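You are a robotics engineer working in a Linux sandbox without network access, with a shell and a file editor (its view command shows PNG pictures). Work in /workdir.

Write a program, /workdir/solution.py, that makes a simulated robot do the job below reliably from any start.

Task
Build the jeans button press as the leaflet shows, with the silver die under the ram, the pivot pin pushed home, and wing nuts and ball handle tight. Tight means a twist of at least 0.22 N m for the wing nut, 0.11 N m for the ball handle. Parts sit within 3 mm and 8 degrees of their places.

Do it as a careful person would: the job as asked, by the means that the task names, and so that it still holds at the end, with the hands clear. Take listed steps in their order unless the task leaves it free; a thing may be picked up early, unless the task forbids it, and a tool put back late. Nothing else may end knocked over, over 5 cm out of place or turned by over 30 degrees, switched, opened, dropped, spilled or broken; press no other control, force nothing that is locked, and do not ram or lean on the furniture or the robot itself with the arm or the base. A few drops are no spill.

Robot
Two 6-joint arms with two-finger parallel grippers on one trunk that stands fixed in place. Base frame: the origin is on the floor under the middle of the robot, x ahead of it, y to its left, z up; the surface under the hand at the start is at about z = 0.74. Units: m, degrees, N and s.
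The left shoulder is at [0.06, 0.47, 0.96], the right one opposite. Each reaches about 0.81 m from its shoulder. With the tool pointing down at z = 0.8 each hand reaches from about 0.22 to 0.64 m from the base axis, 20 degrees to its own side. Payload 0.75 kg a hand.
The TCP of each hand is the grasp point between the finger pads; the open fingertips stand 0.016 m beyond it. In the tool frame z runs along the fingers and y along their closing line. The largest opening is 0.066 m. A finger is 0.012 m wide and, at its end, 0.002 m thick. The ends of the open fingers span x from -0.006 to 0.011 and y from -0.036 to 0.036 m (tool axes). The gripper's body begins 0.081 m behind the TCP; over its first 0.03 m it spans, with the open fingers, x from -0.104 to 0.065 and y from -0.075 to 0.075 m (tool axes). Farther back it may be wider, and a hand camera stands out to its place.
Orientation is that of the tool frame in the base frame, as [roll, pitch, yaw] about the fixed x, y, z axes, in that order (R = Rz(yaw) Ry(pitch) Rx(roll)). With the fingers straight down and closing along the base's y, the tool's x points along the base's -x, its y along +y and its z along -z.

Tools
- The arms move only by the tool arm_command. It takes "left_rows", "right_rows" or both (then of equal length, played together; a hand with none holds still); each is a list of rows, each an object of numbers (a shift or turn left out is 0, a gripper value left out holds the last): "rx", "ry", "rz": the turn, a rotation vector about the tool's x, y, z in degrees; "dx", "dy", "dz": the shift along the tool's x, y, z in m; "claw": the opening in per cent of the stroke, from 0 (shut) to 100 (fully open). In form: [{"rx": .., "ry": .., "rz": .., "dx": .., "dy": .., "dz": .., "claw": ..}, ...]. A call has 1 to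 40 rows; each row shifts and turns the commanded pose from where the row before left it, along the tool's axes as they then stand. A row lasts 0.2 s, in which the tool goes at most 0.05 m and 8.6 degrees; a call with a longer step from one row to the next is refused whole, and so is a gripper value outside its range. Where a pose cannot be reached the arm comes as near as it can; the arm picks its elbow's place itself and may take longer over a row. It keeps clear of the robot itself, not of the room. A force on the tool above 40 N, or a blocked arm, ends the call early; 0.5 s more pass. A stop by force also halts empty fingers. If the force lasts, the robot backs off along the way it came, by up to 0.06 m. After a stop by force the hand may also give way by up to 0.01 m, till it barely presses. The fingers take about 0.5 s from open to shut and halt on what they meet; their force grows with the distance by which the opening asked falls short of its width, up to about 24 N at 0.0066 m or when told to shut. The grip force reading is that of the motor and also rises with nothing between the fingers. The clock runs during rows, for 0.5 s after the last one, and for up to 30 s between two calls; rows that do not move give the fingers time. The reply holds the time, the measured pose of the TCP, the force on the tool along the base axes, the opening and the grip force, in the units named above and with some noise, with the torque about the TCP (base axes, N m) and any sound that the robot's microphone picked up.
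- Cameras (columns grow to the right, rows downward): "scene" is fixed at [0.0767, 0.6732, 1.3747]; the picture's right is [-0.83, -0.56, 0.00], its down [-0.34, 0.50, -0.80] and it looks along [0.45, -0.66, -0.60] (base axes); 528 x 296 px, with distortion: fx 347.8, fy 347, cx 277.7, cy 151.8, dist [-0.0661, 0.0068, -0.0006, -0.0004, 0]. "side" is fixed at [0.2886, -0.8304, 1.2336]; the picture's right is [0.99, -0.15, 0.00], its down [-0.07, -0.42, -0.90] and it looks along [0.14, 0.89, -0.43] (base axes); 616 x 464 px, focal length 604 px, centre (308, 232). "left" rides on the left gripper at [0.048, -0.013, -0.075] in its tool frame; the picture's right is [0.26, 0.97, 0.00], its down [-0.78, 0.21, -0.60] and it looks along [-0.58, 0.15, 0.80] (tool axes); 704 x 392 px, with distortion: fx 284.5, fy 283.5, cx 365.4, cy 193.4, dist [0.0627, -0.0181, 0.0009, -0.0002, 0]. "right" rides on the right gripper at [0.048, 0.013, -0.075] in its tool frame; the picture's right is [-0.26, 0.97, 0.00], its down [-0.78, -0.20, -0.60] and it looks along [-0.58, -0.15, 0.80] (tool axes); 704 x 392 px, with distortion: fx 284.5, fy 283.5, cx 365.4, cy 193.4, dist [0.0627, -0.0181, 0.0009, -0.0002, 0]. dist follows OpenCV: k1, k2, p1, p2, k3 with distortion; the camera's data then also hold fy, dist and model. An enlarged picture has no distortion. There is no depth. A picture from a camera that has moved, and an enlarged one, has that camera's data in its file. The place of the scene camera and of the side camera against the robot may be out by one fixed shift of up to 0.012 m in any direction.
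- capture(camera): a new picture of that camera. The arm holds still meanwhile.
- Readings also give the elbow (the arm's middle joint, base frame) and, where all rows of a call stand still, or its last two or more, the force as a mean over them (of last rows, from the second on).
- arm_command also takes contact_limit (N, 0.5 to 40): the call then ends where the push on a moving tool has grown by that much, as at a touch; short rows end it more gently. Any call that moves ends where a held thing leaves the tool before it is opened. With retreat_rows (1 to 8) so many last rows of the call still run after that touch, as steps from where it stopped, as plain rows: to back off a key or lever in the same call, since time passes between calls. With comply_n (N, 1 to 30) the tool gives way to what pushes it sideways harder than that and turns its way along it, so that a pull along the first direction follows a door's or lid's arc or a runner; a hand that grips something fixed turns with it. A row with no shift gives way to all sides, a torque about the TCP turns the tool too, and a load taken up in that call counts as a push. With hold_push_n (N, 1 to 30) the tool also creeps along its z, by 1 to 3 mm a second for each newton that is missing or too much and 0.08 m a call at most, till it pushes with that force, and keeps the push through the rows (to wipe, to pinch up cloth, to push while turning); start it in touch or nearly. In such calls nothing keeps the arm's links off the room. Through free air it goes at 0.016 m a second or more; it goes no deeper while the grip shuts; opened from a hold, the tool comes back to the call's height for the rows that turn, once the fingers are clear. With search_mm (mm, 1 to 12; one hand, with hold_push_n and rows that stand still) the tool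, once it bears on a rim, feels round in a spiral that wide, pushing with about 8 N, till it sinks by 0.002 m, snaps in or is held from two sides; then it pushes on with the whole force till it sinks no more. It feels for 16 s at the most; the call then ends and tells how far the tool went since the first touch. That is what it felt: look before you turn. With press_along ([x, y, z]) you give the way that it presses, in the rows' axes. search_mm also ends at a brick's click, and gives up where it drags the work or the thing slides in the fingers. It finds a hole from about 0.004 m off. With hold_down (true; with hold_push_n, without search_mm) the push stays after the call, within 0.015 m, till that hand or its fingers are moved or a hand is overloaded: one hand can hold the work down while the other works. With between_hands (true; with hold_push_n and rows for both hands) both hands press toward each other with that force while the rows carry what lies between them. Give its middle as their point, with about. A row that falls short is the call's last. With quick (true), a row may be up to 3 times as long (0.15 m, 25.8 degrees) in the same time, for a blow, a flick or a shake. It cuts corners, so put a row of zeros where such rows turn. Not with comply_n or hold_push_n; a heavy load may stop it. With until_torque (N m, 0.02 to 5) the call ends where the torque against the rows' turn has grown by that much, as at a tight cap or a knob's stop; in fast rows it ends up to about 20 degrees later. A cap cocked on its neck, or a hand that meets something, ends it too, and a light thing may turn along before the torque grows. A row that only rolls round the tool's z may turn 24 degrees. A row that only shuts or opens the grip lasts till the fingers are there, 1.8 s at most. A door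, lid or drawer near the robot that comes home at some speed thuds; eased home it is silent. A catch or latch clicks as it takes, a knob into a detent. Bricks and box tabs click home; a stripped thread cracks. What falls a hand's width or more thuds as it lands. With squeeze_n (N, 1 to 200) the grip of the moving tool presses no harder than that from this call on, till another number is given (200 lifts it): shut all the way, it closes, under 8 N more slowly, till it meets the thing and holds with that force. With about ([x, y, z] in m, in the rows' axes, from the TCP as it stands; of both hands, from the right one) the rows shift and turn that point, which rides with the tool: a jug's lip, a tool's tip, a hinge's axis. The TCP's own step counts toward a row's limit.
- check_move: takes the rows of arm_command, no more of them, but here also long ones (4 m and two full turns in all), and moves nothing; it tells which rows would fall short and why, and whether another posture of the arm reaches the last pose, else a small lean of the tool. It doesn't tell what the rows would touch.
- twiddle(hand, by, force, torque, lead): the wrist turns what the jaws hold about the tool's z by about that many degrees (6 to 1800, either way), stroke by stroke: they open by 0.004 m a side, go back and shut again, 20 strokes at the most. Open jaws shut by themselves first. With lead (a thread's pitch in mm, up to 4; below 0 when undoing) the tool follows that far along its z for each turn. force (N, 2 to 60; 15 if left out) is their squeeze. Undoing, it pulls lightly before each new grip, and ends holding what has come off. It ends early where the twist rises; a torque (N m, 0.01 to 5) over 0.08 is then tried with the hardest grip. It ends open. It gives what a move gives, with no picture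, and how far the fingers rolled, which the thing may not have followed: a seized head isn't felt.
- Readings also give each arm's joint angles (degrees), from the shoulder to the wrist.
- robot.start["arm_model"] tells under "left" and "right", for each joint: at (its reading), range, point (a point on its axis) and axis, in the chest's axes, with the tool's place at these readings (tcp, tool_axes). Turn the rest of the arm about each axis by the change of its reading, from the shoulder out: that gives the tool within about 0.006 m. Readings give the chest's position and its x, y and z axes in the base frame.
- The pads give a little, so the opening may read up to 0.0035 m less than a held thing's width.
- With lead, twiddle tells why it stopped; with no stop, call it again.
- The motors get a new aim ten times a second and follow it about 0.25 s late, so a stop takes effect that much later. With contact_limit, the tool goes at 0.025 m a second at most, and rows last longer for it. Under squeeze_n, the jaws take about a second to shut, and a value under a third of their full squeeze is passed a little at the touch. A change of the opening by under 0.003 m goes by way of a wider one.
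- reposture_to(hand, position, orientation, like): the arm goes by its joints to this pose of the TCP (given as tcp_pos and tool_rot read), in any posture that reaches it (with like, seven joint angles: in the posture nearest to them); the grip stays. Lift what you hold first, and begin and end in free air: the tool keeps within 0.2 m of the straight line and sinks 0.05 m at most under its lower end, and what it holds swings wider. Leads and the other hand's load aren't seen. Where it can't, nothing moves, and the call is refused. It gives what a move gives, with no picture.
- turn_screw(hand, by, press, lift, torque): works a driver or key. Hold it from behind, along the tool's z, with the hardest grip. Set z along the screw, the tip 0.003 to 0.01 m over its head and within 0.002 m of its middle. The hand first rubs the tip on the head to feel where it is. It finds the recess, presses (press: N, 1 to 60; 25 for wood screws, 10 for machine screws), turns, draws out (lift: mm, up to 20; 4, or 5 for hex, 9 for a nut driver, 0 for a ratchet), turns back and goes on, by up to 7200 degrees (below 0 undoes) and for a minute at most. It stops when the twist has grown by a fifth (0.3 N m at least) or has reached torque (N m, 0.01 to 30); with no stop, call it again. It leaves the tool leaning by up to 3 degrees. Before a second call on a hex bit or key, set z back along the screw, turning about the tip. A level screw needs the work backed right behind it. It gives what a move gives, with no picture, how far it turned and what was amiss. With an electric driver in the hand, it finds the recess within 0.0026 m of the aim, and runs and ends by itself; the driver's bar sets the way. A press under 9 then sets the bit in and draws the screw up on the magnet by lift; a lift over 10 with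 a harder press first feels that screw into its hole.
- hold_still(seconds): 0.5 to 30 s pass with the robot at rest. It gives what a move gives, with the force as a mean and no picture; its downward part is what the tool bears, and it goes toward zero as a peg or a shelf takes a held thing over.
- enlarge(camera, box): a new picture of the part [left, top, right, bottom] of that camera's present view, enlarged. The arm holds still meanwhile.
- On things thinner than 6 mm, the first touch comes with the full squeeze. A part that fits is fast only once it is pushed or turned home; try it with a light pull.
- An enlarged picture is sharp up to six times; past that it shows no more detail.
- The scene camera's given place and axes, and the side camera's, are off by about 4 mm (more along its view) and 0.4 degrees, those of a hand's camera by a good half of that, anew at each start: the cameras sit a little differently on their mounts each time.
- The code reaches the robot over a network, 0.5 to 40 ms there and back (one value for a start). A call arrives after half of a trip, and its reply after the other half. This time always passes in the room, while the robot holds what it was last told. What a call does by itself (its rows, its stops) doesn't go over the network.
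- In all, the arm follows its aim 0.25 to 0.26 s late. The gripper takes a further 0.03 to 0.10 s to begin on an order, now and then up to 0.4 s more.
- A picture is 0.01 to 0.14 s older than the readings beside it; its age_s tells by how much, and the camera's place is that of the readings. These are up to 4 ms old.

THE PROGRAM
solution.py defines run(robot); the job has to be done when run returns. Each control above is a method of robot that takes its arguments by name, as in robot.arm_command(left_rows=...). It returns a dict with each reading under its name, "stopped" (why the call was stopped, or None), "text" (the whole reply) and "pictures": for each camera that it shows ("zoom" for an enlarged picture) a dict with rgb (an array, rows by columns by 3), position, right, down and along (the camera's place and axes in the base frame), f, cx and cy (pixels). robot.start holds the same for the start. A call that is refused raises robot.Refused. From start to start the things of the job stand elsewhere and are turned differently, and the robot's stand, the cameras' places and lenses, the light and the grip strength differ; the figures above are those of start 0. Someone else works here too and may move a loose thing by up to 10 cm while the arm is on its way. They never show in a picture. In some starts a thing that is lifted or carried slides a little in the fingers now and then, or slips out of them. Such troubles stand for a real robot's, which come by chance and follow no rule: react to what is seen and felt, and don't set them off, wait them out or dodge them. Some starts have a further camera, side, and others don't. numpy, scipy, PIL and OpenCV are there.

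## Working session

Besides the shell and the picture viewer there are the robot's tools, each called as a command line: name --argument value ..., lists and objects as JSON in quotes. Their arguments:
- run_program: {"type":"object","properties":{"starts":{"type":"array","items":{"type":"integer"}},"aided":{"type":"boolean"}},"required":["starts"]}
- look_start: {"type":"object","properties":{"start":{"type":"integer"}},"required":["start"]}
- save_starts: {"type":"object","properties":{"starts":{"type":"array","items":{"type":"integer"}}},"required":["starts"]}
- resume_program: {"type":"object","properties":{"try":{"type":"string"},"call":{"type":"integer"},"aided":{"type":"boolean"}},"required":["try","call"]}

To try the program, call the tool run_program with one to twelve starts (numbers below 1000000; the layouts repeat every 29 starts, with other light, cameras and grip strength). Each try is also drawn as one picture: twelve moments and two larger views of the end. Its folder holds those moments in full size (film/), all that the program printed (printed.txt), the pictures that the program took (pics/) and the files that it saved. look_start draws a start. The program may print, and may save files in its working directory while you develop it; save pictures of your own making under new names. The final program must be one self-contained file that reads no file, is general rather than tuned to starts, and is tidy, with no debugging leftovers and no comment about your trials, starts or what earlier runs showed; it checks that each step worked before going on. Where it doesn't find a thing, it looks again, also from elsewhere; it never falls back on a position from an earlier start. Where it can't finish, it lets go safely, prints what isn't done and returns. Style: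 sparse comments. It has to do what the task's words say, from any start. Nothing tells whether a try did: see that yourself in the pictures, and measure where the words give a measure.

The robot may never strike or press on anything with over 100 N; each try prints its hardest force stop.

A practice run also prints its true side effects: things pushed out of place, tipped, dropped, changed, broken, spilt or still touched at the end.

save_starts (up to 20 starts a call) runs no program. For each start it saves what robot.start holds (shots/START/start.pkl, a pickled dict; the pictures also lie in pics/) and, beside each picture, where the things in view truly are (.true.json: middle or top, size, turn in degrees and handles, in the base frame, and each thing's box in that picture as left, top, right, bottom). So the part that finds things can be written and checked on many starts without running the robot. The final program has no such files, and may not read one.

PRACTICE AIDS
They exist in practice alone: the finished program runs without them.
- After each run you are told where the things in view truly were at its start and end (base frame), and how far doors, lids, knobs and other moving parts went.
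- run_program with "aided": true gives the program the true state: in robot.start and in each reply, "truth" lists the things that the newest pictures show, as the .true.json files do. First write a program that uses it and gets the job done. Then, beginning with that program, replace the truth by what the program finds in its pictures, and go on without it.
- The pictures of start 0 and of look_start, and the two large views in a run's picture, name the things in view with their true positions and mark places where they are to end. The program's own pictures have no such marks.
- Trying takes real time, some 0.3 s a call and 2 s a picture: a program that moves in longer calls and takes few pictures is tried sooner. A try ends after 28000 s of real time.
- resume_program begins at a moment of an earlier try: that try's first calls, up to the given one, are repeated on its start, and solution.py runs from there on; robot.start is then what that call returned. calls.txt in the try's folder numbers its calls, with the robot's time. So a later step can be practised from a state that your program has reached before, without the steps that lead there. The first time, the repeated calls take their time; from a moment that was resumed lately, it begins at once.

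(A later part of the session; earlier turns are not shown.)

```bash
cd /workdir && wc -l src/*.py exp/*.py *.py && cat mk.sh
```

```text
   276 src/arm.py
   159 src/cam.py
    89 src/devlog.py
    82 src/fit.py
   217 src/job.py
   128 src/kin.py
   195 src/plan.py
   160 src/scene.py
   145 src/shapes.py
    46 exp/aided.py
    44 exp/basic.py
    23 exp/e1.py
    23 exp/e10.py
    54 exp/e11.py
    11 exp/e12.py
     9 exp/e2.py
    38 exp/e3.py
    23 exp/e4.py
    34 exp/e5.py
    25 exp/e6.py
    12 exp/e7.py
    27 exp/e8.py
    26 exp/e9.py
    16 an1.py
    44 an2.py
    34 an3.py
    31 an4.py
    28 an5.py
    32 an6.py
    24 c1.py
    21 c2.py
    20 c3.py
    13 c4.py
     9 j1.py
    18 j2.py
    20 j3.py
    14 k1.py
     9 k2.py
    19 k3.py
    12 lay.py
     6 lg.py
    11 m2.py
    18 m3.py
    14 m4.py
    29 m5.py
    43 m6.py
    23 m7.py
    60 meas.py
    12 mont.py
    23 ov.py
    56 p1.py
    11 p2.py
    19 plot.py
  1508 solution.py
    48 tools.py
  4091 total
#!/bin/sh
# mk.sh files... : dev build
cd /workdir; cat src/kin.py src/cam.py src/shapes.py src/fit.py src/arm.py src/scene.py src/plan.py $(ls src/find.py 2>/dev/null) src/job.py src/devlog.py "$@" > solution.py && python -c "compile(open('solution.py').read(),'s','exec')"
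```

```bash
cd /workdir && cat src/kin.py src/cam.py
```

```text
import functools
import itertools
import math

import numpy as np
import cv2
from scipy.spatial import ConvexHull
from scipy.spatial.transform import Rotation

UP = np.array([0.0, 0.0, 1.0])
DEG = math.pi / 180
BOARD_Z, TABLE_Z, GRID = 0.746, 0.740, 0.02
STROKE = 0.066


def unit(v):
    v = np.asarray(v, float)
    return v / max(np.linalg.norm(v), 1e-12)


def rot(v):
    return cv2.Rodrigues(np.asarray(v, float))[0]


def rotvec(R):
    return Rotation.from_matrix(R).as_rotvec()


def rot_y(a):
    c, s = math.cos(a), math.sin(a)
    return np.array([[c, 0, s], [0, 1, 0], [-s, 0, c]])


def rot_z(a):
    c, s = math.cos(a), math.sin(a)
    return np.array([[c, -s, 0], [s, c, 0], [0, 0, 1]])


def pose(R=None, p=(0, 0, 0)):
    T = np.eye(4)
    if R is not None:
        T[:3, :3] = R
    T[:3, 3] = p
    return T


def inv(T):
    return pose(T[:3, :3].T, -T[:3, :3].T @ T[:3, 3])


def apply(T, P):
    return np.asarray(P, float) @ T[:3, :3].T + T[:3, 3]


def shifted(T, d):
    return pose(T[:3, :3], T[:3, 3] + np.asarray(d, float))


def at(T, x, y, z, R=None):
    return T @ pose(R, np.array([x, y, z]) / 1000)


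def wrap(a):
    return (a + math.pi) % (2 * math.pi) - math.pi


def tool_axes(yaw, tilt, roll=0.0):
    """Fingers down, leaning by tilt so that they point toward yaw."""
    return rot_z(yaw) @ rot_y(math.pi - tilt) @ rot_z(roll)


def angle_between(A, B):
    return math.acos(max(-1.0, min(1.0, (np.sum(A[:3, :3] * B[:3, :3]) - 1) / 2)))


def between(A, B, share):
    return pose(A[:3, :3] @ rot(rotvec(A[:3, :3].T @ B[:3, :3]) * share), A[:3, 3] + (B[:3, 3] - A[:3, 3]) * share)


def turned(T, centre, turn):
    R = rot(turn)
    return pose(R, centre - R @ centre) @ T


def matched(T, other):
    """T, spun about its own z to be as like the other pose as it can."""
    M = T[:3, :3].T @ other[:3, :3]
    return T @ pose(rot_z(math.atan2(M[1, 0] - M[0, 1], M[0, 0] + M[1, 1])))


class Chain:
    UPPER, FORE, HAND, CRANK = 0.3059, 0.300, 0.1997, 11.31 * DEG
    LOW = np.radians([-150, -95, 11.31, -172, -103, -173])
    HIGH = np.radians([150, 70, 170, 172, 124, 173])

    def __init__(self, shoulder):
        self.shoulder = np.asarray(shoulder, float)

    def frames(self, q):
        A = rot_z(q[0])
        elbow = self.shoulder + A @ rot_y(q[1] + self.CRANK)[:, 2] * self.UPPER
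        F = A @ rot_y(q[1] + q[2])
        wrist = elbow + F[:, 2] * self.FORE
        G = F @ rot_z(q[3])
        R = G @ rot_y(q[4]) @ rot_z(q[5])
        axes = np.array([UP, A[:, 1], A[:, 1], F[:, 2], G[:, 1], R[:, 2]])
        points = np.array([self.shoulder, self.shoulder, elbow, wrist, wrist, wrist])
        return pose(R, wrist + R[:, 2] * self.HAND), axes, points

    def fk(self, q):
        return self.frames(q)[0]

    def solve(self, T, near=None):
        """Elbow-up joint angles for one pose or many, and the wrist's distance from the shoulder."""
        w = T[..., :3, 3] - T[..., :3, 2] * self.HAND - self.shoulder
        stretch = np.linalg.norm(w, axis=-1)
        a, b, d = self.UPPER, self.FORE, np.clip(stretch, 0.1, 0.605)
        lean = np.arctan2(np.hypot(w[..., 0], w[..., 1]), w[..., 2])
        q0 = np.arctan2(w[..., 1], w[..., 0])
        q1 = lean - np.arccos((a * a + d * d - b * b) / (2 * a * d)) - self.CRANK
        q2 = np.pi - np.arccos((a * a + b * b - d * d) / (2 * a * b)) + self.CRANK
        c0, s0, c, s = (f(q)[..., None] for q in (q0, q1 + q2) for f in (np.cos, np.sin))
        out, side, up = c0 * T[..., 0, :3] + s0 * T[..., 1, :3], c0 * T[..., 1, :3] - s0 * T[..., 0, :3], T[..., 2, :3]
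        under, along = c * out - s * up, s * out + c * up
        q3, q5 = np.arctan2(side[..., 2], under[..., 2]), np.arctan2(along[..., 1], -along[..., 0])
        q4 = np.arccos(np.clip(along[..., 2], -1, 1))
        flip = np.abs(q3 * 0.75 if near is None else wrap(q3 - near[3])) > np.pi / 2
        return np.stack([q0, q1, q2, wrap(q3 + np.pi * flip), q4 * (1 - 2 * flip), wrap(q5 + np.pi * flip)], -1), stretch


class View:
    """A picture with its lens; T takes camera coordinates to the world."""

    def __init__(self, pic):
        self.rgb = np.asarray(pic['rgb'])
        self.h, self.w = self.rgb.shape[:2]
        self.f = np.array([pic['f'], pic.get('fy', pic['f'])], float)
        self.c = np.array([pic['cx'], pic['cy']], float) - 0.5
        self.dist = np.array(pic.get('dist', [0] * 5), float)
        u, _, vt = np.linalg.svd(np.column_stack([pic['right'], pic['down'], pic['along']]))
        self.told = pose(u @ vt, pic['position'])
        self.T = self.told.copy()
        self.blockers = []
        self._blurred = {}

    def blurred(self, sigma):
        sigma = round(2 ** (round(2 * math.log2(sigma)) / 2), 2)
        if sigma not in self._blurred:
            self._blurred[sigma] = cv2.GaussianBlur(self.rgb.astype(np.float32), (0, 0), sigma)
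        return self._blurred[sigma]

    def _warp(self, n):
        k1, k2, p1, p2, k3 = self.dist
        x, y = n[..., 0], n[..., 1]
        r = np.minimum(x * x + y * y, 2.6)
        g = 1 + r * (k1 + r * (k2 + r * k3))
        return np.stack([x * g + 2 * p1 * x * y + p2 * (r + 2 * x * x),
                         y * g + p1 * (r + 2 * y * y) + 2 * p2 * x * y], -1)

    def pixels(self, C):
        n = C[..., :2] / np.maximum(C[..., 2:], 1e-4)
        return (self._warp(n) if self.dist.any() else n) * self.f + self.c

    def project(self, P):
        return self.pixels((np.asarray(P, float) - self.T[:3, 3]) @ self.T[:3, :3])

    def normalised(self, px):
        d = (np.asarray(px, float) - self.c) / self.f
        n = d
        for _ in range(8 if self.dist.any() else 0):
            n = n + d - self._warp(n)
        return np.concatenate([n, np.ones_like(n[..., :1])], -1)

    def on_level(self, px, z):
        d = self.normalised(px) @ self.T[:3, :3].T
        return self.T[:3, 3] + d * ((z - self.T[2, 3]) / np.minimum(d[..., 2:], -1e-6))

    def inside(self, px, margin=0):
        return ((px[..., 0] >= margin) & (px[..., 0] <= self.w - 1 - margin)
                & (px[..., 1] >= margin) & (px[..., 1] <= self.h - 1 - margin))


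def sample(img, px):
    px = np.asarray(px, np.float32)
    flat = px.reshape(-1, 2)
    pad = -len(flat) % 256
    flat = np.concatenate([flat, np.zeros((pad, 2), np.float32)]).reshape(-1, 256, 2)
    if not len(flat):
        return np.zeros(px.shape[:-1] + img.shape[2:], img.dtype)
    out = cv2.remap(img, flat, None, cv2.INTER_LINEAR, borderMode=cv2.BORDER_REPLICATE)
    out = out.reshape((-1,) + img.shape[2:])
    return out[:len(out) - pad].reshape(px.shape[:-1] + img.shape[2:])


def grid_marks(view, sigma=1.0):
    """Points on thin pale lines over an even grey ground, and the lines' directions."""
    col = cv2.GaussianBlur(view.rgb.astype(np.float32), (0, 0), sigma)
    g = np.log(col.mean(2) + 8)
    xx, yy = cv2.Sobel(g, -1, 2, 0, ksize=3) / 4, cv2.Sobel(g, -1, 0, 2, ksize=3) / 4
    xy = cv2.Sobel(g, -1, 1, 1, ksize=3) / 4
    strength = np.hypot((xx - yy) / 2, xy) - (xx + yy) / 2
    a, b = cv2.GaussianBlur((yy - xx) / 2, (0, 0), 2), cv2.GaussianBlur(-xy, (0, 0), 2)
    v, u = np.nonzero((strength > 0.008) & (np.hypot(a, b) > 0.0018))
    angle = np.arctan2(b[v, u], a[v, u]) / 2
    n = np.column_stack([np.cos(angle), np.sin(angle)])
    p = np.column_stack([u, v]).astype(float)
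    lo, mid, hi = sample(strength, p - n), strength[v, u], sample(strength, p + n)
    keep = (mid > lo) & (mid >= hi) & view.inside(p, 5)
    p, n = p[keep], n[keep]
    p = p + n * (0.5 * (lo - hi) / np.minimum(lo - 2 * mid + hi, -1e-9))[keep, None]
    one, two, top = sample(col, p - 3.5 * sigma * n), sample(col, p + 3.5 * sigma * n), sample(col, p)
    level = one.mean(1) + 5
    keep = ((np.abs(one - two).max(1) < 0.1 * level) & (np.ptp(one, axis=1) < 0.42 * level)
            & (one[:, 0] < 1.17 * one[:, 2]) & (level > 35) & (level < 215) & (top.mean(1) < 1.6 * level))
    return p[keep], np.column_stack([-n[keep, 1], n[keep, 0]])


def level_by_grid(view, p, t, R):
    """Turns R till the marks' directions run along the world's x and y."""
    n = np.cross(view.normalised(p), view.normalised(p + t))
    n /= np.linalg.norm(n, axis=1, keepdims=True)
    for width in (0.2, 0.14, 0.1, 0.07, 0.05, 0.04, 0.03, 0.03):
        m = n @ R.T
        axis = (np.abs(m[:, 1]) < np.abs(m[:, 0])).astype(int)
        r = m[np.arange(len(m)), axis]
        J = np.cross(m, np.eye(3)[axis])
        w = 1 / (1 + (r / width) ** 2) ** 2
        R = rot(-np.linalg.solve((J.T * w) @ J + 0.5 * np.eye(3), J.T @ (w * r))) @ R
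    return R, 1 - axis, np.abs(r) < 0.09


def grid_residuals(T, rays, across, focal):
    """Distance in pixels of each mark from the nearest grid line, and its change with the pose."""
    d = rays @ T[:3, :3].T
    hit = T[:3, 3] + d * ((BOARD_Z - T[2, 3]) / np.minimum(d[:, 2:], -1e-3))
    i = np.arange(len(d))
    line = np.round(hit[i, across] / GRID) * GRID
    foot = hit.copy()
    foot[i, across] = line
    arm = foot - T[:3, 3]
    n = np.cross(arm, np.eye(3)[1 - across])
    n /= np.linalg.norm(n, axis=1, keepdims=True)
    dist = np.linalg.norm(arm, axis=1)
    e = d / np.linalg.norm(d, axis=1, keepdims=True)
    r = focal * np.sum(n * e, 1)
    J = focal * np.hstack([n / dist[:, None], np.cross(e, n)])
    spacing = focal * GRID * np.abs(n[i, across]) / dist
    return r, J, spacing


def nudge(T, x):
    return pose(rot(x[3:]) @ T[:3, :3], T[:3, 3] + x[:3])


def fit_grid(view, T, spread=0.1):
    """The camera's pose over the board's grid, up to whole squares, and its information matrix."""
    p, t = grid_marks(view)
    ray = view.normalised(p) @ T[:3, :3].T
    keep = ray[:, 2] < -0.35 * np.linalg.norm(ray, axis=1)
    p, t = p[keep], t[keep]
    if len(p) < 200:
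        return None
    R, across, good = level_by_grid(view, p, t, T[:3, :3])
    rays, across = view.normalised(p[good]), across[good]
    if min(np.sum(across == 0), np.sum(across == 1)) < 60:
        return None
    d = rays @ R.T
    slope = d[:, :2] / -d[:, 2:]
    centre = np.median(slope, 0)
    weight = np.exp(-np.sum((slope - centre) ** 2, 1) / (2 * (0.07 / (T[2, 3] - BOARD_Z)) ** 2))
    heights = (T[2, 3] - BOARD_Z) * np.exp(np.linspace(-spread, spread, 41))
    sums = [np.exp(2j * np.pi / GRID * np.outer(heights, slope[across == k, k])) @ weight[across == k] for k in (0, 1)]
    best = np.argmax(np.abs(sums[0]) + np.abs(sums[1]))
    place = np.array([-np.angle(sums[k][best]) * GRID / (2 * np.pi) for k in (0, 1)])
    T = pose(R, [*place, BOARD_Z + heights[best]])
    apart = np.linalg.norm(slope - centre, axis=1) * heights[best]
    for radius, width in ((0.06, 0.2), (0.08, 0.15), (0.12, 0.12), (0.18, 0.1), (0.3, 0.06), (0.5, 0.04), (0.5, 0.03)):
        r, J, spacing = grid_residuals(T, rays, across, view.f[0])
        scale = np.maximum(width * spacing, 0.4) if radius < 0.3 else np.clip(width * spacing, 0.4, 1.0)
        w = (spacing > 6) / (1 + (r / scale) ** 2) ** 2 / (1 + (apart / radius) ** 6)
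        H = (J.T * w) @ J
        T = nudge(T, -np.linalg.solve(H + np.diag([1e3] * 3 + [3e3] * 3), J.T @ (w * r)))
    r, J, spacing = grid_residuals(T, rays, across, view.f[0])
    near = (np.abs(r) < 0.8) & (spacing > 6)
    if min(np.sum(near & (across == k)) for k in (0, 1)) < 60 or near.sum() < 0.55 * np.sum(spacing > 6):
        return None
    return T, H
```

```bash
cd /workdir && cat src/shapes.py src/fit.py
```

```text
class Solid:
    """A convex body, given by its corners in mm."""

    def __init__(self, corners):
        P = self.corners = np.asarray(corners, float) / 1000
        hull = ConvexHull(P)
        eq = hull.equations
        self.planes = eq[np.unique(np.round(eq * [1, 1, 1, 100], 3), axis=0, return_index=True)[1]]
        face, k = np.nonzero(hull.neighbors > np.arange(len(eq))[:, None])
        edges = np.stack([P[hull.simplices[face, (k + 1) % 3]], P[hull.simplices[face, (k + 2) % 3]],
                          eq[face, :3], eq[hull.neighbors[face, k], :3]], 1)
        self.edges = edges[np.sum(edges[:, 2] * edges[:, 3], 1) < 0.99999]
        self.triangles = P[hull.simplices]


def box(x0, x1, y0, y1, z0, z1):
    return Solid([(x, y, z) for x in (x0, x1) for y in (y0, y1) for z in (z0, z1)])


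def slab(outline, y0, y1):
    return Solid([(x, y, z) for x, z in outline for y in (y0, y1)])


def lathe(profile, x=0, y=0, sides=24):
    turn = np.arange(sides) * 2 * np.pi / sides
    return Solid([(x + r * math.cos(a), y + r * math.sin(a), z) for r, z in profile for a in turn])


def ring(centre, diameter, normal=UP):
    """The rim of a hole or a mark on a flat face, as edges."""
    normal = unit(normal)
    u = unit(np.cross(normal, [0.9, 0.1, 0.3]))
    turn = np.linspace(0, 2 * np.pi, 25)[:, None]
    P = (centre + diameter / 2 * (np.cos(turn) * u + np.sin(turn) * np.cross(normal, u))) / 1000
    return np.stack([P[:-1], P[1:], np.tile(normal, (24, 1)), np.tile(normal, (24, 1))], 1)


class Shape:
    """Convex bodies joined to one thing."""

    def __init__(self, solids, rings=()):
        self.solids = solids
        self.planes = np.vstack([s.planes for s in solids])
        self.firsts = np.cumsum([0] + [len(s.planes) for s in solids[:-1]])
        self.edges = np.vstack([s.edges for s in solids] + list(rings))
        bend = np.sum(self.edges[:, 2] * self.edges[:, 3], 1)
        self.sharp = (bend < 0.8) | (bend > 0.999999)
        self.corners = np.vstack([s.corners for s in solids])
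        self.middle = (self.corners.min(0) + self.corners.max(0)) / 2
        self.radius = np.linalg.norm(self.corners - self.middle, axis=1).max()
        self._skin = None

    def gap(self, P):
        """How far points lie outside, at least."""
        return np.maximum.reduceat(P @ self.planes[:, :3].T + self.planes[:, 3], self.firsts, axis=1).min(1)

    def hides(self, P, eye, grow=-0.0002):
        start = P @ self.planes[:, :3].T + self.planes[:, 3] - grow
        fall = start - (self.planes[:, :3] @ eye + self.planes[:, 3] - grow)
        t = start / np.where(np.abs(fall) < 1e-12, 1e-12, fall)
        enter = np.maximum.reduceat(np.where(fall > -1e-12, t, 0), self.firsts, axis=1)
        leave = np.minimum.reduceat(np.where(fall > -1e-12, 1, t), self.firsts, axis=1)
        return (np.maximum(enter, 0) < np.minimum(leave, 1)).any(1)

    def outline(self, eye, count):
        """Points on the edges seen from eye, and the edges' directions."""
        E = self.edges
        front = np.einsum('ijk,ik->ij', E[:, 2:], eye - E[:, 0]) > 0
        E = E[(front[:, 0] != front[:, 1]) | (front[:, 0] & self.sharp)]
        along = E[:, 1] - E[:, 0]
        length = np.linalg.norm(np.cross(along, unit(eye - self.middle)), axis=1) + 1e-9
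        ends = np.cumsum(length)
        at = (np.arange(count) + 0.5) * ends[-1] / count
        k = np.searchsorted(ends, at)
        P = E[k, 1] - along[k] * ((ends[k] - at) / length[k])[:, None]
        seen = ~self.hides(P, eye)
        return P[seen], (along[k] / np.linalg.norm(along[k], axis=1, keepdims=True))[seen]

    @property
    def skin(self):
        if self._skin is None:
            step = 0.003 if self.radius < 0.06 else 0.005
            points = [self.corners]
            for tri in np.vstack([s.triangles for s in self.solids]):
                n = int(np.linalg.norm(tri - np.roll(tri, 1, 0), axis=1).max() / step) + 1
                i, j = np.triu_indices(n + 1)
                points.append(np.column_stack([i, j - i, n - j]) / n @ tri)
            points = np.vstack(points)
            self._skin = points[np.unique(np.round(points / step), axis=0, return_index=True)[1]]
        return self._skin


def die(radius, recess):
    return Shape([lathe([(3, 0), (3.8, 0.8), (3.8, 9.4)], sides=12), lathe([(radius, 9.4), (radius, 25.4)])],
                 [ring((0, 0, 25.4), recess)] if recess else [])


WING = [(6, 0.5), (7, 0.5), (16.8, 7.7), (16.8, 17.1), (10.9, 17.1), (6, 9)]
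GLOBE = [(15.7 * math.cos(a), 20.6 + 15.7 * math.sin(a)) for a in np.linspace(-0.96, 1.17, 9)]
SHAPES = {
    'base': Shape([box(-124.8, 124.8, -54.8, 54.8, 0, 20), lathe([(3, 20), (3, 26), (2, 27)], 62, 13, 12)]
                  + [lathe([(3, 20), (3, 38), (2, 39)], x, 13, 12) for x in (-80, 90)],
                  [ring((x, -35, 20), d) for x, d in ((-45, 8.6), (15, 8.6), (-27, 7.9), (33, 7.9))]),
    'frame': Shape([box(-99.9, 99.9, -24, 24, 0, 9.9), box(14.3, 41.7, -13, 13, 9.9, 146),
                    box(14.3, 41.7, 6.6, 13.4, 146, 170), box(14.3, 41.7, -13.4, -6.6, 146, 170),
                    slab([(0.5, 9.9), (14.3, 9.9), (14.3, 38.5)], -6, 6),
                    slab([(-17, 86), (14.3, 69), (14.3, 111), (-17, 106.7)], -9.5, 9.5), lathe([(16, 76.3), (16, 115)], -30.2)],
                   [ring((x, 0, 9.9), d) for x, d in ((-85, 7), (85, 7), (57, 7), (-30, 8.4))] + [ring((-30.2, 0, 115), 22.8)]
                   + [ring((28, 13.4 * s, 158.2), 6.5, (0, s, 0)) for s in (-1, 1)]),
    'washer': Shape([lathe([(9, 0), (9, 2)])], [ring((0, 0, 2), 7.4), ring((0, 0, 0), 7.4, -UP)]),
    'wing nut': Shape([lathe([(7, 0), (7, 8.9)]), slab(WING, -1.3, 1.3), slab([(-x, z) for x, z in WING], -1.3, 1.3)],
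                      [ring((0, 0, 8.9), 6.8), ring((0, 0, 0), 6.8, -UP)]),
    'silver die': die(11, 0),
    'brass die': die(9, 8),
    'black die': die(9, 12),
    'spring': Shape([lathe([(9.2, 0.3), (9.2, 25.3)])], [ring((0, 0, 24.5), 14), ring((0, 0, 1), 14, -UP)]),
    'ram': Shape([lathe([(5, 0), (6, 1), (6, 74)], sides=16), lathe([(11, 74), (11, 85), (10, 86)])]),
    'lever': Shape([slab([(-82, 0), (-82, 7.7), (-62, 7.7), (-62, 0)], -5.8, 5.8),
                    slab([(-62, 0), (-62, 7.7), (18, 19.8), (82, 19.8), (82, 0)], -5.8, 5.8),
                    lathe([(3, 7.7), (3, 15), (2, 16)], -72, 0, 12)], [ring((68.2, 5.8 * s, 10), 6.5, (0, s, 0)) for s in (-1, 1)]),
    'pin': Shape([lathe([(1.7, 0), (2.9, 2), (2.9, 31)], sides=12), lathe([(9.2, 31), (9.2, 49), (8.2, 50)], sides=6)]),
    'ball': Shape([lathe([(9, 0), (9, 8)]), lathe(GLOBE)], [ring((0, 0, 0), 7, -UP)]),
    'board': Shape([box(-210, 210, -340, 340, -6, 0)]),
    'holders': Shape([box(-164, -156, 30, 110, 0, 8), box(-105, 55, 250, 290, 0, 14), box(93, 127, 183, 217, 0, 30)],
                     [ring((x, 270, 14), 8.6) for x in (-80, -25, 30)] + [ring((110, 200, 30), 13)]),
}


@functools.lru_cache(None)
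def fingers(opening):
    """Both fingers in the tool's frame, so many mm apart."""
    blade = [(x, y, 16.5) for x in (-2, 8.5) for y in (0, 2)] + [(x, y, -45) for x in (-17, 23) for y in (3, 24)]
    root = [(x, y, z) for x, z in ((23, -45), (32, -52), (32, -58), (24, -82), (-20, -82), (-22, -58), (-17, -45)) for y in (3, 25)]
    return Shape([Solid([(x, side * (opening / 2 + y), z) for x, y, z in part]) for part in (blade, root) for side in (1, -1)])


@functools.lru_cache(None)
def palm(lens_side):
    """The gripper's body, wrist and cameras."""
    return Shape([
        box(-24, 26, -75, 75, -112, -81), box(-38, 30, -30, 30, -150, -112), box(-38, 38, -32, 32, -240, -150),
        slab([(26, -86), (44, -76), (55, -72), (66, -84), (55, -99), (26, -96)], 13 * lens_side - 13, 13 * lens_side + 13),
        slab([(-38, -118), (-58, -116), (-94, -99), (-110, -126), (-72, -148), (-38, -142)], -32, 32)])


def edge_points(view, shape, T, blockers, count):
    """The shape's visible edges: points in the world, their pixels, and unit normals in the picture."""
    eye = view.T[:3, 3]
    P, along = shape.outline(apply(inv(T), eye), count)
    P, along = apply(T, P), along @ T[:3, :3].T
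    px = view.project(P)
    keep = view.inside(px, 3) & ((P - eye) @ view.T[:3, 2] > 0.02)
    for other, place, grow in list(blockers) + view.blockers:
        if keep.any():
            back = inv(place)
            keep[keep] = ~other.hides(apply(back, P[keep]), apply(back, eye), grow)
    P, px = P[keep], px[keep]
    d = view.project(P + along[keep] * 1e-4) - px
    return P, px, d[:, ::-1] * [1, -1] / (np.linalg.norm(d, axis=1, keepdims=True) + 1e-9)


def edges_near(view, px, normal, reach, most=4):
    """Offsets along each normal at which the picture has an edge, and how clear these edges are."""
    coarse = max(1.0, reach / 14)
    step = 0.7 * coarse
    offsets = np.arange(-int(reach / step) - 2, int(reach / step) + 3) * step
    line = px[:, None] + offsets[:, None] * normal[:, None]
    side = (normal[:, ::-1] * [1, -1])[:, None] * 1.6 * coarse
    img = view.blurred(0.7 * coarse)
    one, two, three = (sample(img, line + k * side) for k in (-1, 0, 1))
    mean = (one + two + three) / 3
    level = np.sqrt(mean[:, 1:-1].mean(2) / 120 + 0.15)
    across = np.linalg.norm(mean[:, 2:] - mean[:, :-2], axis=2) / level
    slant = np.linalg.norm(one - three, axis=2)[:, 1:-1] * (step / 1.6 / coarse) / level
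    lo, mid, hi = across[:, :-2], across[:, 1:-1], across[:, 2:]
    clear = mid ** 2 / (mid ** 2 + 12 ** 2 + 12 * slant[:, 1:-1] ** 2) * ((mid > lo) & (mid >= hi))
    where = offsets[2:-2] + step * np.clip(0.5 * (lo - hi) / np.minimum(lo - 2 * mid + hi, -1e-6), -0.5, 0.5)
    clear = clear * view.inside(line[:, 2:-2], 1) * (0.5 + 0.5 * mid / (mid.max(1, keepdims=True) + 1e-6))
    best = np.argsort(-clear, axis=1)[:, :most]
    return np.take_along_axis(where, best, 1), np.take_along_axis(clear, best, 1)


def leeway(shift, turn, axes=np.eye(3)):
    """Information matrix of a pose known to so many mm and degrees along the given axes."""
    B = np.kron(np.eye(2), axes)
    return B @ np.diag(1 / np.r_[np.broadcast_to(shift, 3) * 1e-3, np.radians(np.broadcast_to(turn, 3))] ** 2) @ B.T


def fit_shape(views, shape, T, prior, reach=0.004, blockers=(), count=260, pivot=None, expected=None):
    """Moves T till the shape's edges lie on those in the pictures.

    Returns the pose, the share of the edges that were found, and how many were in view.
    """
    pivot = shape.middle if pivot is None else np.asarray(pivot, float)
    expected = T if expected is None else expected
    share, total = 0.0, 0
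    for span in (reach, reach * 0.6, max(reach * 0.25, 0.0006), 0.0005):
        centre = apply(T, pivot)
        rows = []
        for view in views:
            P, px, normal = edge_points(view, shape, T, blockers, count)
            if len(P) < 4:
                continue
            slope = np.column_stack([np.sum((view.project(P + e * 1e-5) - px) * normal, 1) for e in np.eye(3)]) * 1e5
            width = max(span * view.f[0] / np.linalg.norm(centre - view.T[:3, 3]), 2.0)
            rows.append((np.hstack([slope, np.cross(P - centre, slope)]), *edges_near(view, px, normal, width * 1.3),
                         np.full(len(P), width), np.full(len(P), max(0.7, 0.00015 * np.linalg.norm(slope, axis=1).mean()))))
        if not rows:
            return T, 0.0, 0
        J, where, clear, width, floor = (np.concatenate(column) for column in zip(*rows))
        off = np.r_[centre - apply(expected, pivot), rotvec(T[:3, :3] @ expected[:3, :3].T)]
        x = np.zeros(6)
        for part in (0.6, 0.5, 0.4, 0.3, 0.25, 0.2):
            sigma = np.maximum(width * part, floor)
            miss = where - (J @ x)[:, None]
            like = clear * np.exp(-0.5 * (miss / sigma[:, None]) ** 2)
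            like /= like.sum(1, keepdims=True) + 0.15
            w = like.sum(1) / (2.5 * floor * np.sqrt(sigma / floor)) ** 2
            pull = np.sum(like * miss, 1) / (like.sum(1) + 1e-9)
            x += np.linalg.solve((J.T * w) @ J + prior, J.T @ (w * pull) - prior @ (off + x))
        R = rot(x[3:])
        T = pose(R, centre + x[:3] - R @ centre) @ T
        miss = (where - (J @ x)[:, None]) / (1.6 * floor[:, None])
        share, total = float(np.mean(np.max(np.minimum(clear * 1.6, 1) * np.exp(-0.5 * miss ** 2), 1))), len(J)
    return T, share, total
```

```bash
cd /workdir && cat src/arm.py
```

```text
class Halted(Exception):
    """A move was ended early by the robot."""


class Arm:
    """One arm: its calibration against the board, and moves that allow for the joints' friction.

    The world's frame is the board's: its top is at BOARD_Z and its grid lines lie at multiples of GRID.
    """

    SPREAD = np.r_[np.full(6, 1.6 * DEG), np.full(3, 0.5 * DEG), np.full(3, 0.003), 0.1, 0.1, 0.005]

    def __init__(self, robot, side):
        self.robot, self.side = robot, side
        self.sign = 1 if side == 'left' else -1
        start = robot.start
        self.chain = Chain(np.round(np.add(start['arm_model'][side]['point'][1], start['chest position']), 3))
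        self.take(start)
        self.aim = self.told
        self.lens = inv(self.told) @ View(start['pictures'][side]).told
        self.errors = np.zeros(15)
        self.sightings = []
        self.calibrated = False
        self.learnt = np.zeros((2, 6))
        self.load = 0.0
        self.held = None
        self.in_step = self.parked = False

    def take(self, reply):
        side = self.side
        self.told = pose(Rotation.from_euler('xyz', reply[side + '_tool_rot'], degrees=True).as_matrix(), reply[side + '_tcp_pos'])
        q = np.radians(np.delete(reply[side + '_joint angles'], 2)) * [-self.sign, 1, 1, -self.sign, 1, -self.sign]
        T, axes, points = self.chain.frames(q)
        J = np.vstack([np.cross(axes, T[:3, 3] - points).T * 14, axes.T, np.eye(6)])
        miss = np.r_[(self.told[:3, 3] - T[:3, 3]) * 14, rotvec(self.told[:3, :3] @ T[:3, :3].T), np.zeros(6)]
        self.q = q + np.linalg.lstsq(J, miss, rcond=None)[0]
        self.width = reply[side + '_gripper_width']
        self.torque = np.array(reply[side + '_ft_torque'])

    def fk(self, q, errors=None):
        e = self.errors if errors is None else errors
        return shifted(self.chain.fk(q + e[:6]), e[12:])

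    def solve(self, T, near=None):
        """Joint readings for one pose or many, the stretch of the arm, and how far the joints are from their limits."""
        q, stretch = self.chain.solve(pose(None, -self.errors[12:]) @ T, near)
        q = q - self.errors[:6]
        return q, stretch, np.minimum(q - Chain.LOW, Chain.HIGH - q).min(-1)

    def ik(self, T, near=None, reach=0.6):
        q, stretch, spare = self.solve(T, near)
        return q if 0.15 < stretch < reach and spare > 0 else None

    @property
    def tool(self):
        return self.fk(self.q)

    def camera(self, q, told, errors=None):
        e = self.errors if errors is None else errors
        return self.fk(q, e) @ pose(rot(e[6:9]), e[9:12]) @ inv(self.chain.fk(q)) @ told

    def eye(self, tool):
        return tool @ pose(rot(self.errors[6:9]), self.errors[9:12]) @ self.lens

    def facing(self, point, distance, yaw, slant, spin=0.0):
        """The tool's pose at which its camera sees the point above the fingers, looking toward yaw."""
        ray = rot_z(yaw) @ [math.sin(slant), 0, -math.cos(slant)]
        right = rot(ray * spin) @ rot_z(yaw)[:, 1]
        R = np.column_stack([right, np.cross(ray, right), ray]) @ rot([-0.38, 0, 0])
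        return pose(R, point - ray * distance) @ inv(self.eye(np.eye(4)))

    def _seen(self, picture):
        view = View(picture)
        view.arm, view.q = self, self.q
        view.fingers = fingers(round(self.width * 1000))
        return self.locate(view)

    def locate(self, view):
        view.T = self.camera(view.q, view.told)
        view.tool = view.T @ inv(self.eye(np.eye(4)))
        view.blockers = [(view.fingers, view.tool, 0.0005)]
        return view

    def look(self):
        return self._seen(self.robot.capture(camera=self.side)['pictures'][self.side])

    def zoom(self, points, border=0.008):
        """An enlarged picture of these points, or None if they are out of view."""
        whole = View(self.robot.start['pictures'][self.side])
        whole.T = self.eye(self.tool)
        px = whole.project(points)
        if not whole.inside(px).any():
            return None
        size = np.array([whole.w, whole.h])
        rim = border * whole.f[0] / np.linalg.norm(np.mean(points, 0) - whole.T[:3, 3])
        low, high = np.maximum(px.min(0) - rim, 0), np.minimum(px.max(0) + rim, size)
        half = size / 2 * np.clip(np.max((high - low) / size), 1 / 5, 1)
        centre = np.clip((low + high) / 2, half, size - half)
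        return self.enlarged([*(centre - half), *(centre + half)])

    def enlarged(self, box):
        return self._seen(self.robot.enlarge(camera=self.side, box=[float(v) for v in box])['pictures']['zoom'])

    def _misses(self, sighting, errors):
        q, told, T, _ = sighting
        C = self.camera(q, told, errors)
        return np.r_[T[:3, 3] - C[:3, 3], rotvec(T[:3, :3] @ C[:3, :3].T)]

    def _solve(self, rounds, blur=0.0):
        """Fits the arm's errors to the sightings; blur is the further doubt about their place along the board."""
        slopes = [np.column_stack([self._misses(s, self.errors) - self._misses(s, self.errors + d * 1e-5) for d in np.eye(15)]) * 1e5
                  for s in self.sightings]
        for gate in rounds:
            H, pull = np.diag(self.SPREAD ** -2), -self.errors / self.SPREAD ** 2
            for sighting, J in zip(self.sightings, slopes):
                miss = self._misses(sighting, self.errors)
                miss[:2] = (miss[:2] + GRID / 2) % GRID - GRID / 2
                W = np.linalg.inv(sighting[3] + np.diag([blur ** 2] * 2 + [0] * 4))
                W = W / (1 + miss @ W @ miss / gate)
                H, pull = H + J.T @ W @ J, pull + J.T @ W @ miss
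            self.errors = self.errors + np.linalg.solve(H, pull)

    def sight(self, view):
        """Notes where the board's grid puts the camera of this picture."""
        found = fit_grid(view, view.T, 0.03 if self.calibrated else 0.1)
        if found is not None:
            noise = 6 * np.linalg.inv(found[1] + np.eye(6)) + np.diag([0.0003] * 3 + [0.06 * DEG] * 3) ** 2
            self.sightings.append((view.q, view.told, found[0], noise))
        return found is not None

    def calibrate(self):
        if not self.calibrated:
            self._solve((1e5, 1e3, 100, 30), blur=1.0)
            phases = [np.exp(2j * np.pi / GRID * self._misses(s, self.errors)[:2]) for s in self.sightings]
            self.errors[12:14] += np.angle(np.sum(phases, 0)) * GRID / (2 * np.pi)
            self._solve((30, 30), blur=0.003)
            self._solve((100, 30, 30))
            self.calibrated = True
        self._solve((30, 30))

    def gauge_lens(self, views):
        """Takes the camera's place on the hand from pictures made at rest."""
        poses = [inv(self.chain.fk(v.q)) @ v.told for v in views]
        turn = np.median([rotvec(T[:3, :3] @ self.lens[:3, :3].T) for T in poses], 0)
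        self.lens = pose(rot(turn) @ self.lens[:3, :3], np.median([T[:3, 3] for T in poses], 0))

    def band(self, q):
        """How far the aim must lead each joint to turn it backward and forward."""
        T, axes, points = self.chain.frames(q)
        out = np.cross(axes[1], UP)
        elbow, wrist, tip = (np.array([points[2], points[3], T[:3, 3]]) - points[0]) @ out
        weight = 4.7 * elbow + 5.5 * (wrist - elbow) + 1.3 * (tip - wrist) + 3.5 * self.load * tip
        sag = np.cross(T[:3, 3] - points, UP * 9.8 * self.load)
        sag = np.sum(sag * axes, 1) / [1e9, 1e9, 227, 10.4, 37, 10.4]
        return np.radians([[-0.2, -weight, -0.35, 0, -0.25, 0], [0.2, 0.45 - 0.35 * weight, 0.1, 0, -0.25, 0]]) + sag + self.learnt

    def resync(self, q=None):
        """Gives the robot an absolute aim; only in free air."""
        q = self.q if q is None else q
        q = q + self.band(q).mean(0)
        self.aim = self.chain.fk(q)
        like = np.insert(np.degrees(q) * [-self.sign, 1, 1, -self.sign, 1, -self.sign], 2, 0)
        self.take(self.robot.reposture_to(
            hand=self.side, position=self.aim[:3, 3].tolist(), like=like.tolist(),
            orientation=Rotation.from_matrix(self.aim[:3, :3]).as_euler('xyz', degrees=True).tolist()))
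        self.in_step = True

    def _send(self, rows, **options):
        for first in range(0, len(rows), 40):
            reply = self.robot.arm_command(**{self.side + '_rows': rows[first:first + 40]}, **options)
            self.take(reply)
            if reply['stopped']:
                self.aim, self.in_step = self.chain.fk(self.q + self.band(self.q).mean(0)), False
                raise Halted(reply['stopped'])

    def _rows_to(self, q):
        return self._rows_toward(self.chain.fk(q))

    def _rows_toward(self, goal):
        start, rows = self.aim, []
        count = 1 + int(max(np.linalg.norm(goal[:3, 3] - start[:3, 3]) / 0.048, angle_between(start, goal) / (8.4 * DEG)))
        for k in range(count):
            T = between(start, goal, (k + 1) / count)
            step = inv(self.aim) @ T
            rows.append(dict(zip(('dx', 'dy', 'dz', 'rx', 'ry', 'rz'), np.r_[step[:3, 3], np.degrees(rotvec(step[:3, :3]))].tolist())))
            self.aim = T
        return rows

    def drive(self, path, pace=0.03, free=True, rest=False, opening=None, corners=False, **options):
        """Follows joint waypoints at pace m a row. In free air the friction is learnt; rest takes the strain off at the end."""
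        first = last = self.q
        way, rows = np.full(6, 0.5), []
        for goal in path:
            A, B = self.chain.fk(last), self.chain.fk(goal)
            turn = max(angle_between(A, B), np.abs(goal - last).max() * 0.7)
            count = 1 + int(max(np.linalg.norm(B[:3, 3] - A[:3, 3]) / pace, turn / min(7.5 * DEG, pace * 5)))
            before, way = way, np.where(np.abs(goal - last) > 0.02 * DEG, goal > last, way)
            for k in range(0 if corners or before[1] == 0.5 else 1, count + 1):
                q = last + (goal - last) * k / count
                low, high = self.band(q)
                rows += self._rows_to(q + low + (high - low) * way)
            first, last = last, goal
        rows += [{}]
        if rest:
            rows += self._rows_to(last + (low + high) / 2)
        if opening is not None:
            rows[0]['claw'] = min(100.0, 100 * opening / STROKE)
        self._send(rows, **options)
        if free:
            self._learn(first, last, way, 0.3 if rest else 0.4)

    def _learn(self, first, goal, way, gain):
        T, axes, points = self.chain.frames(self.q)
        short = goal - self.q
        short[:3] = np.linalg.solve(np.cross(axes, T[:3, 3] - points)[:3].T, self.chain.fk(goal)[:3, 3] - T[:3, 3])
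        short = np.clip(short, -0.6 * DEG, 0.6 * DEG)
        self.learnt[:, 3:] += 0.06 * short[3:] * (abs(goal[4]) > 0.4)
        for j in range(3):
            if way[j] != 0.5:
                self.learnt[int(way[j]), j] += short[j] * gain * (1 if abs(goal[j] - first[j]) > 0.2 * DEG else 0.5)

    def line(self, T, start=None, q=None):
        """Joint waypoints of a straight way to T, or None."""
        start, q = (self.tool, self.q) if start is None else (start, q)
        count = 1 + int(max(np.linalg.norm(T[:3, 3] - start[:3, 3]) / 0.012, angle_between(start, T) / (6 * DEG)))
        path = []
        for k in range(count):
            before, q = q, self.ik(between(start, T, (k + 1) / count), q)
            if q is None or np.abs(q - before).max() > 0.6:
                return None
            path.append(q)
        return path

    def slide(self, T, **options):
        path = self.line(T)
        if path is None:
            raise Halted('out of reach')
        self.drive(path, **options)

    def nudge(self, shift, point, way=-UP, free=True):
        """Shifts a point of the tool by a few mm without turning the aim; returns the shift that is to be expected."""
        aim = self.chain.solve(self.aim, self.q)[0]
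        T, axes, points = self.chain.frames(self.q)
        limb, wrist = np.cross(axes, apply(T, point) - points)[:3].T, np.cross(apply(T, point) - points[3], axes[:3]).T
        low, high = (self.band(self.q) - (aim - self.q))[:, :3]
        low, high = np.minimum(low, 0), np.maximum(high, 0)
        weight, options = np.eye(3) - 0.5 * np.outer(way, way), []
        for moving in np.array(list(itertools.product((-1, 0, 1), repeat=3))):
            A, slack = weight @ (limb * np.abs(moving) + wrist), np.where(moving > 0, high, low) * np.abs(moving)
            x = np.linalg.solve(A.T @ A + 0.0009 * np.eye(3), A.T @ weight @ (shift + limb @ slack))
            got = limb @ (x - np.clip(x, low, high)) + wrist @ x
            options.append((np.sum((weight @ (got - shift)) ** 2) + 0.0009 * x @ x, x, got))
        _, x, got = min(options, key=lambda option: option[0])
        goal = aim + np.r_[x, 0, 0, 0]
        move = self.chain.frames(goal)[2][3] - self.chain.frames(aim)[2][3]
        before = self.q
        self._send(self._rows_toward(shifted(self.aim, move)) + [{}])
        for j in range(3):
            if free and (self.q - before)[j] * np.sign(x[j]) > 0.08 * DEG:
                k = int(x[j] > 0)
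                self.learnt[k, j] += 0.25 * np.clip((goal - self.q - self.band(self.q)[k])[j], -0.4 * DEG, 0.4 * DEG)
        return got

    def settle(self, T, within=0.001, point=(0.003, 0, 0.012), tries=8):
        """Corrects till the given point of the tool is that near its place in T."""
        for _ in range(tries):
            miss = apply(T, point) - apply(self.tool, point)
            if np.linalg.norm(miss) < within:
                return True
            self.nudge(miss * min(0.9, 0.004 / np.linalg.norm(miss)), point, np.zeros(3))
        return False

    def jaws(self, opening, squeeze=200):
        self._send([{'claw': min(100.0, 100 * opening / STROKE)}], squeeze_n=squeeze)
```

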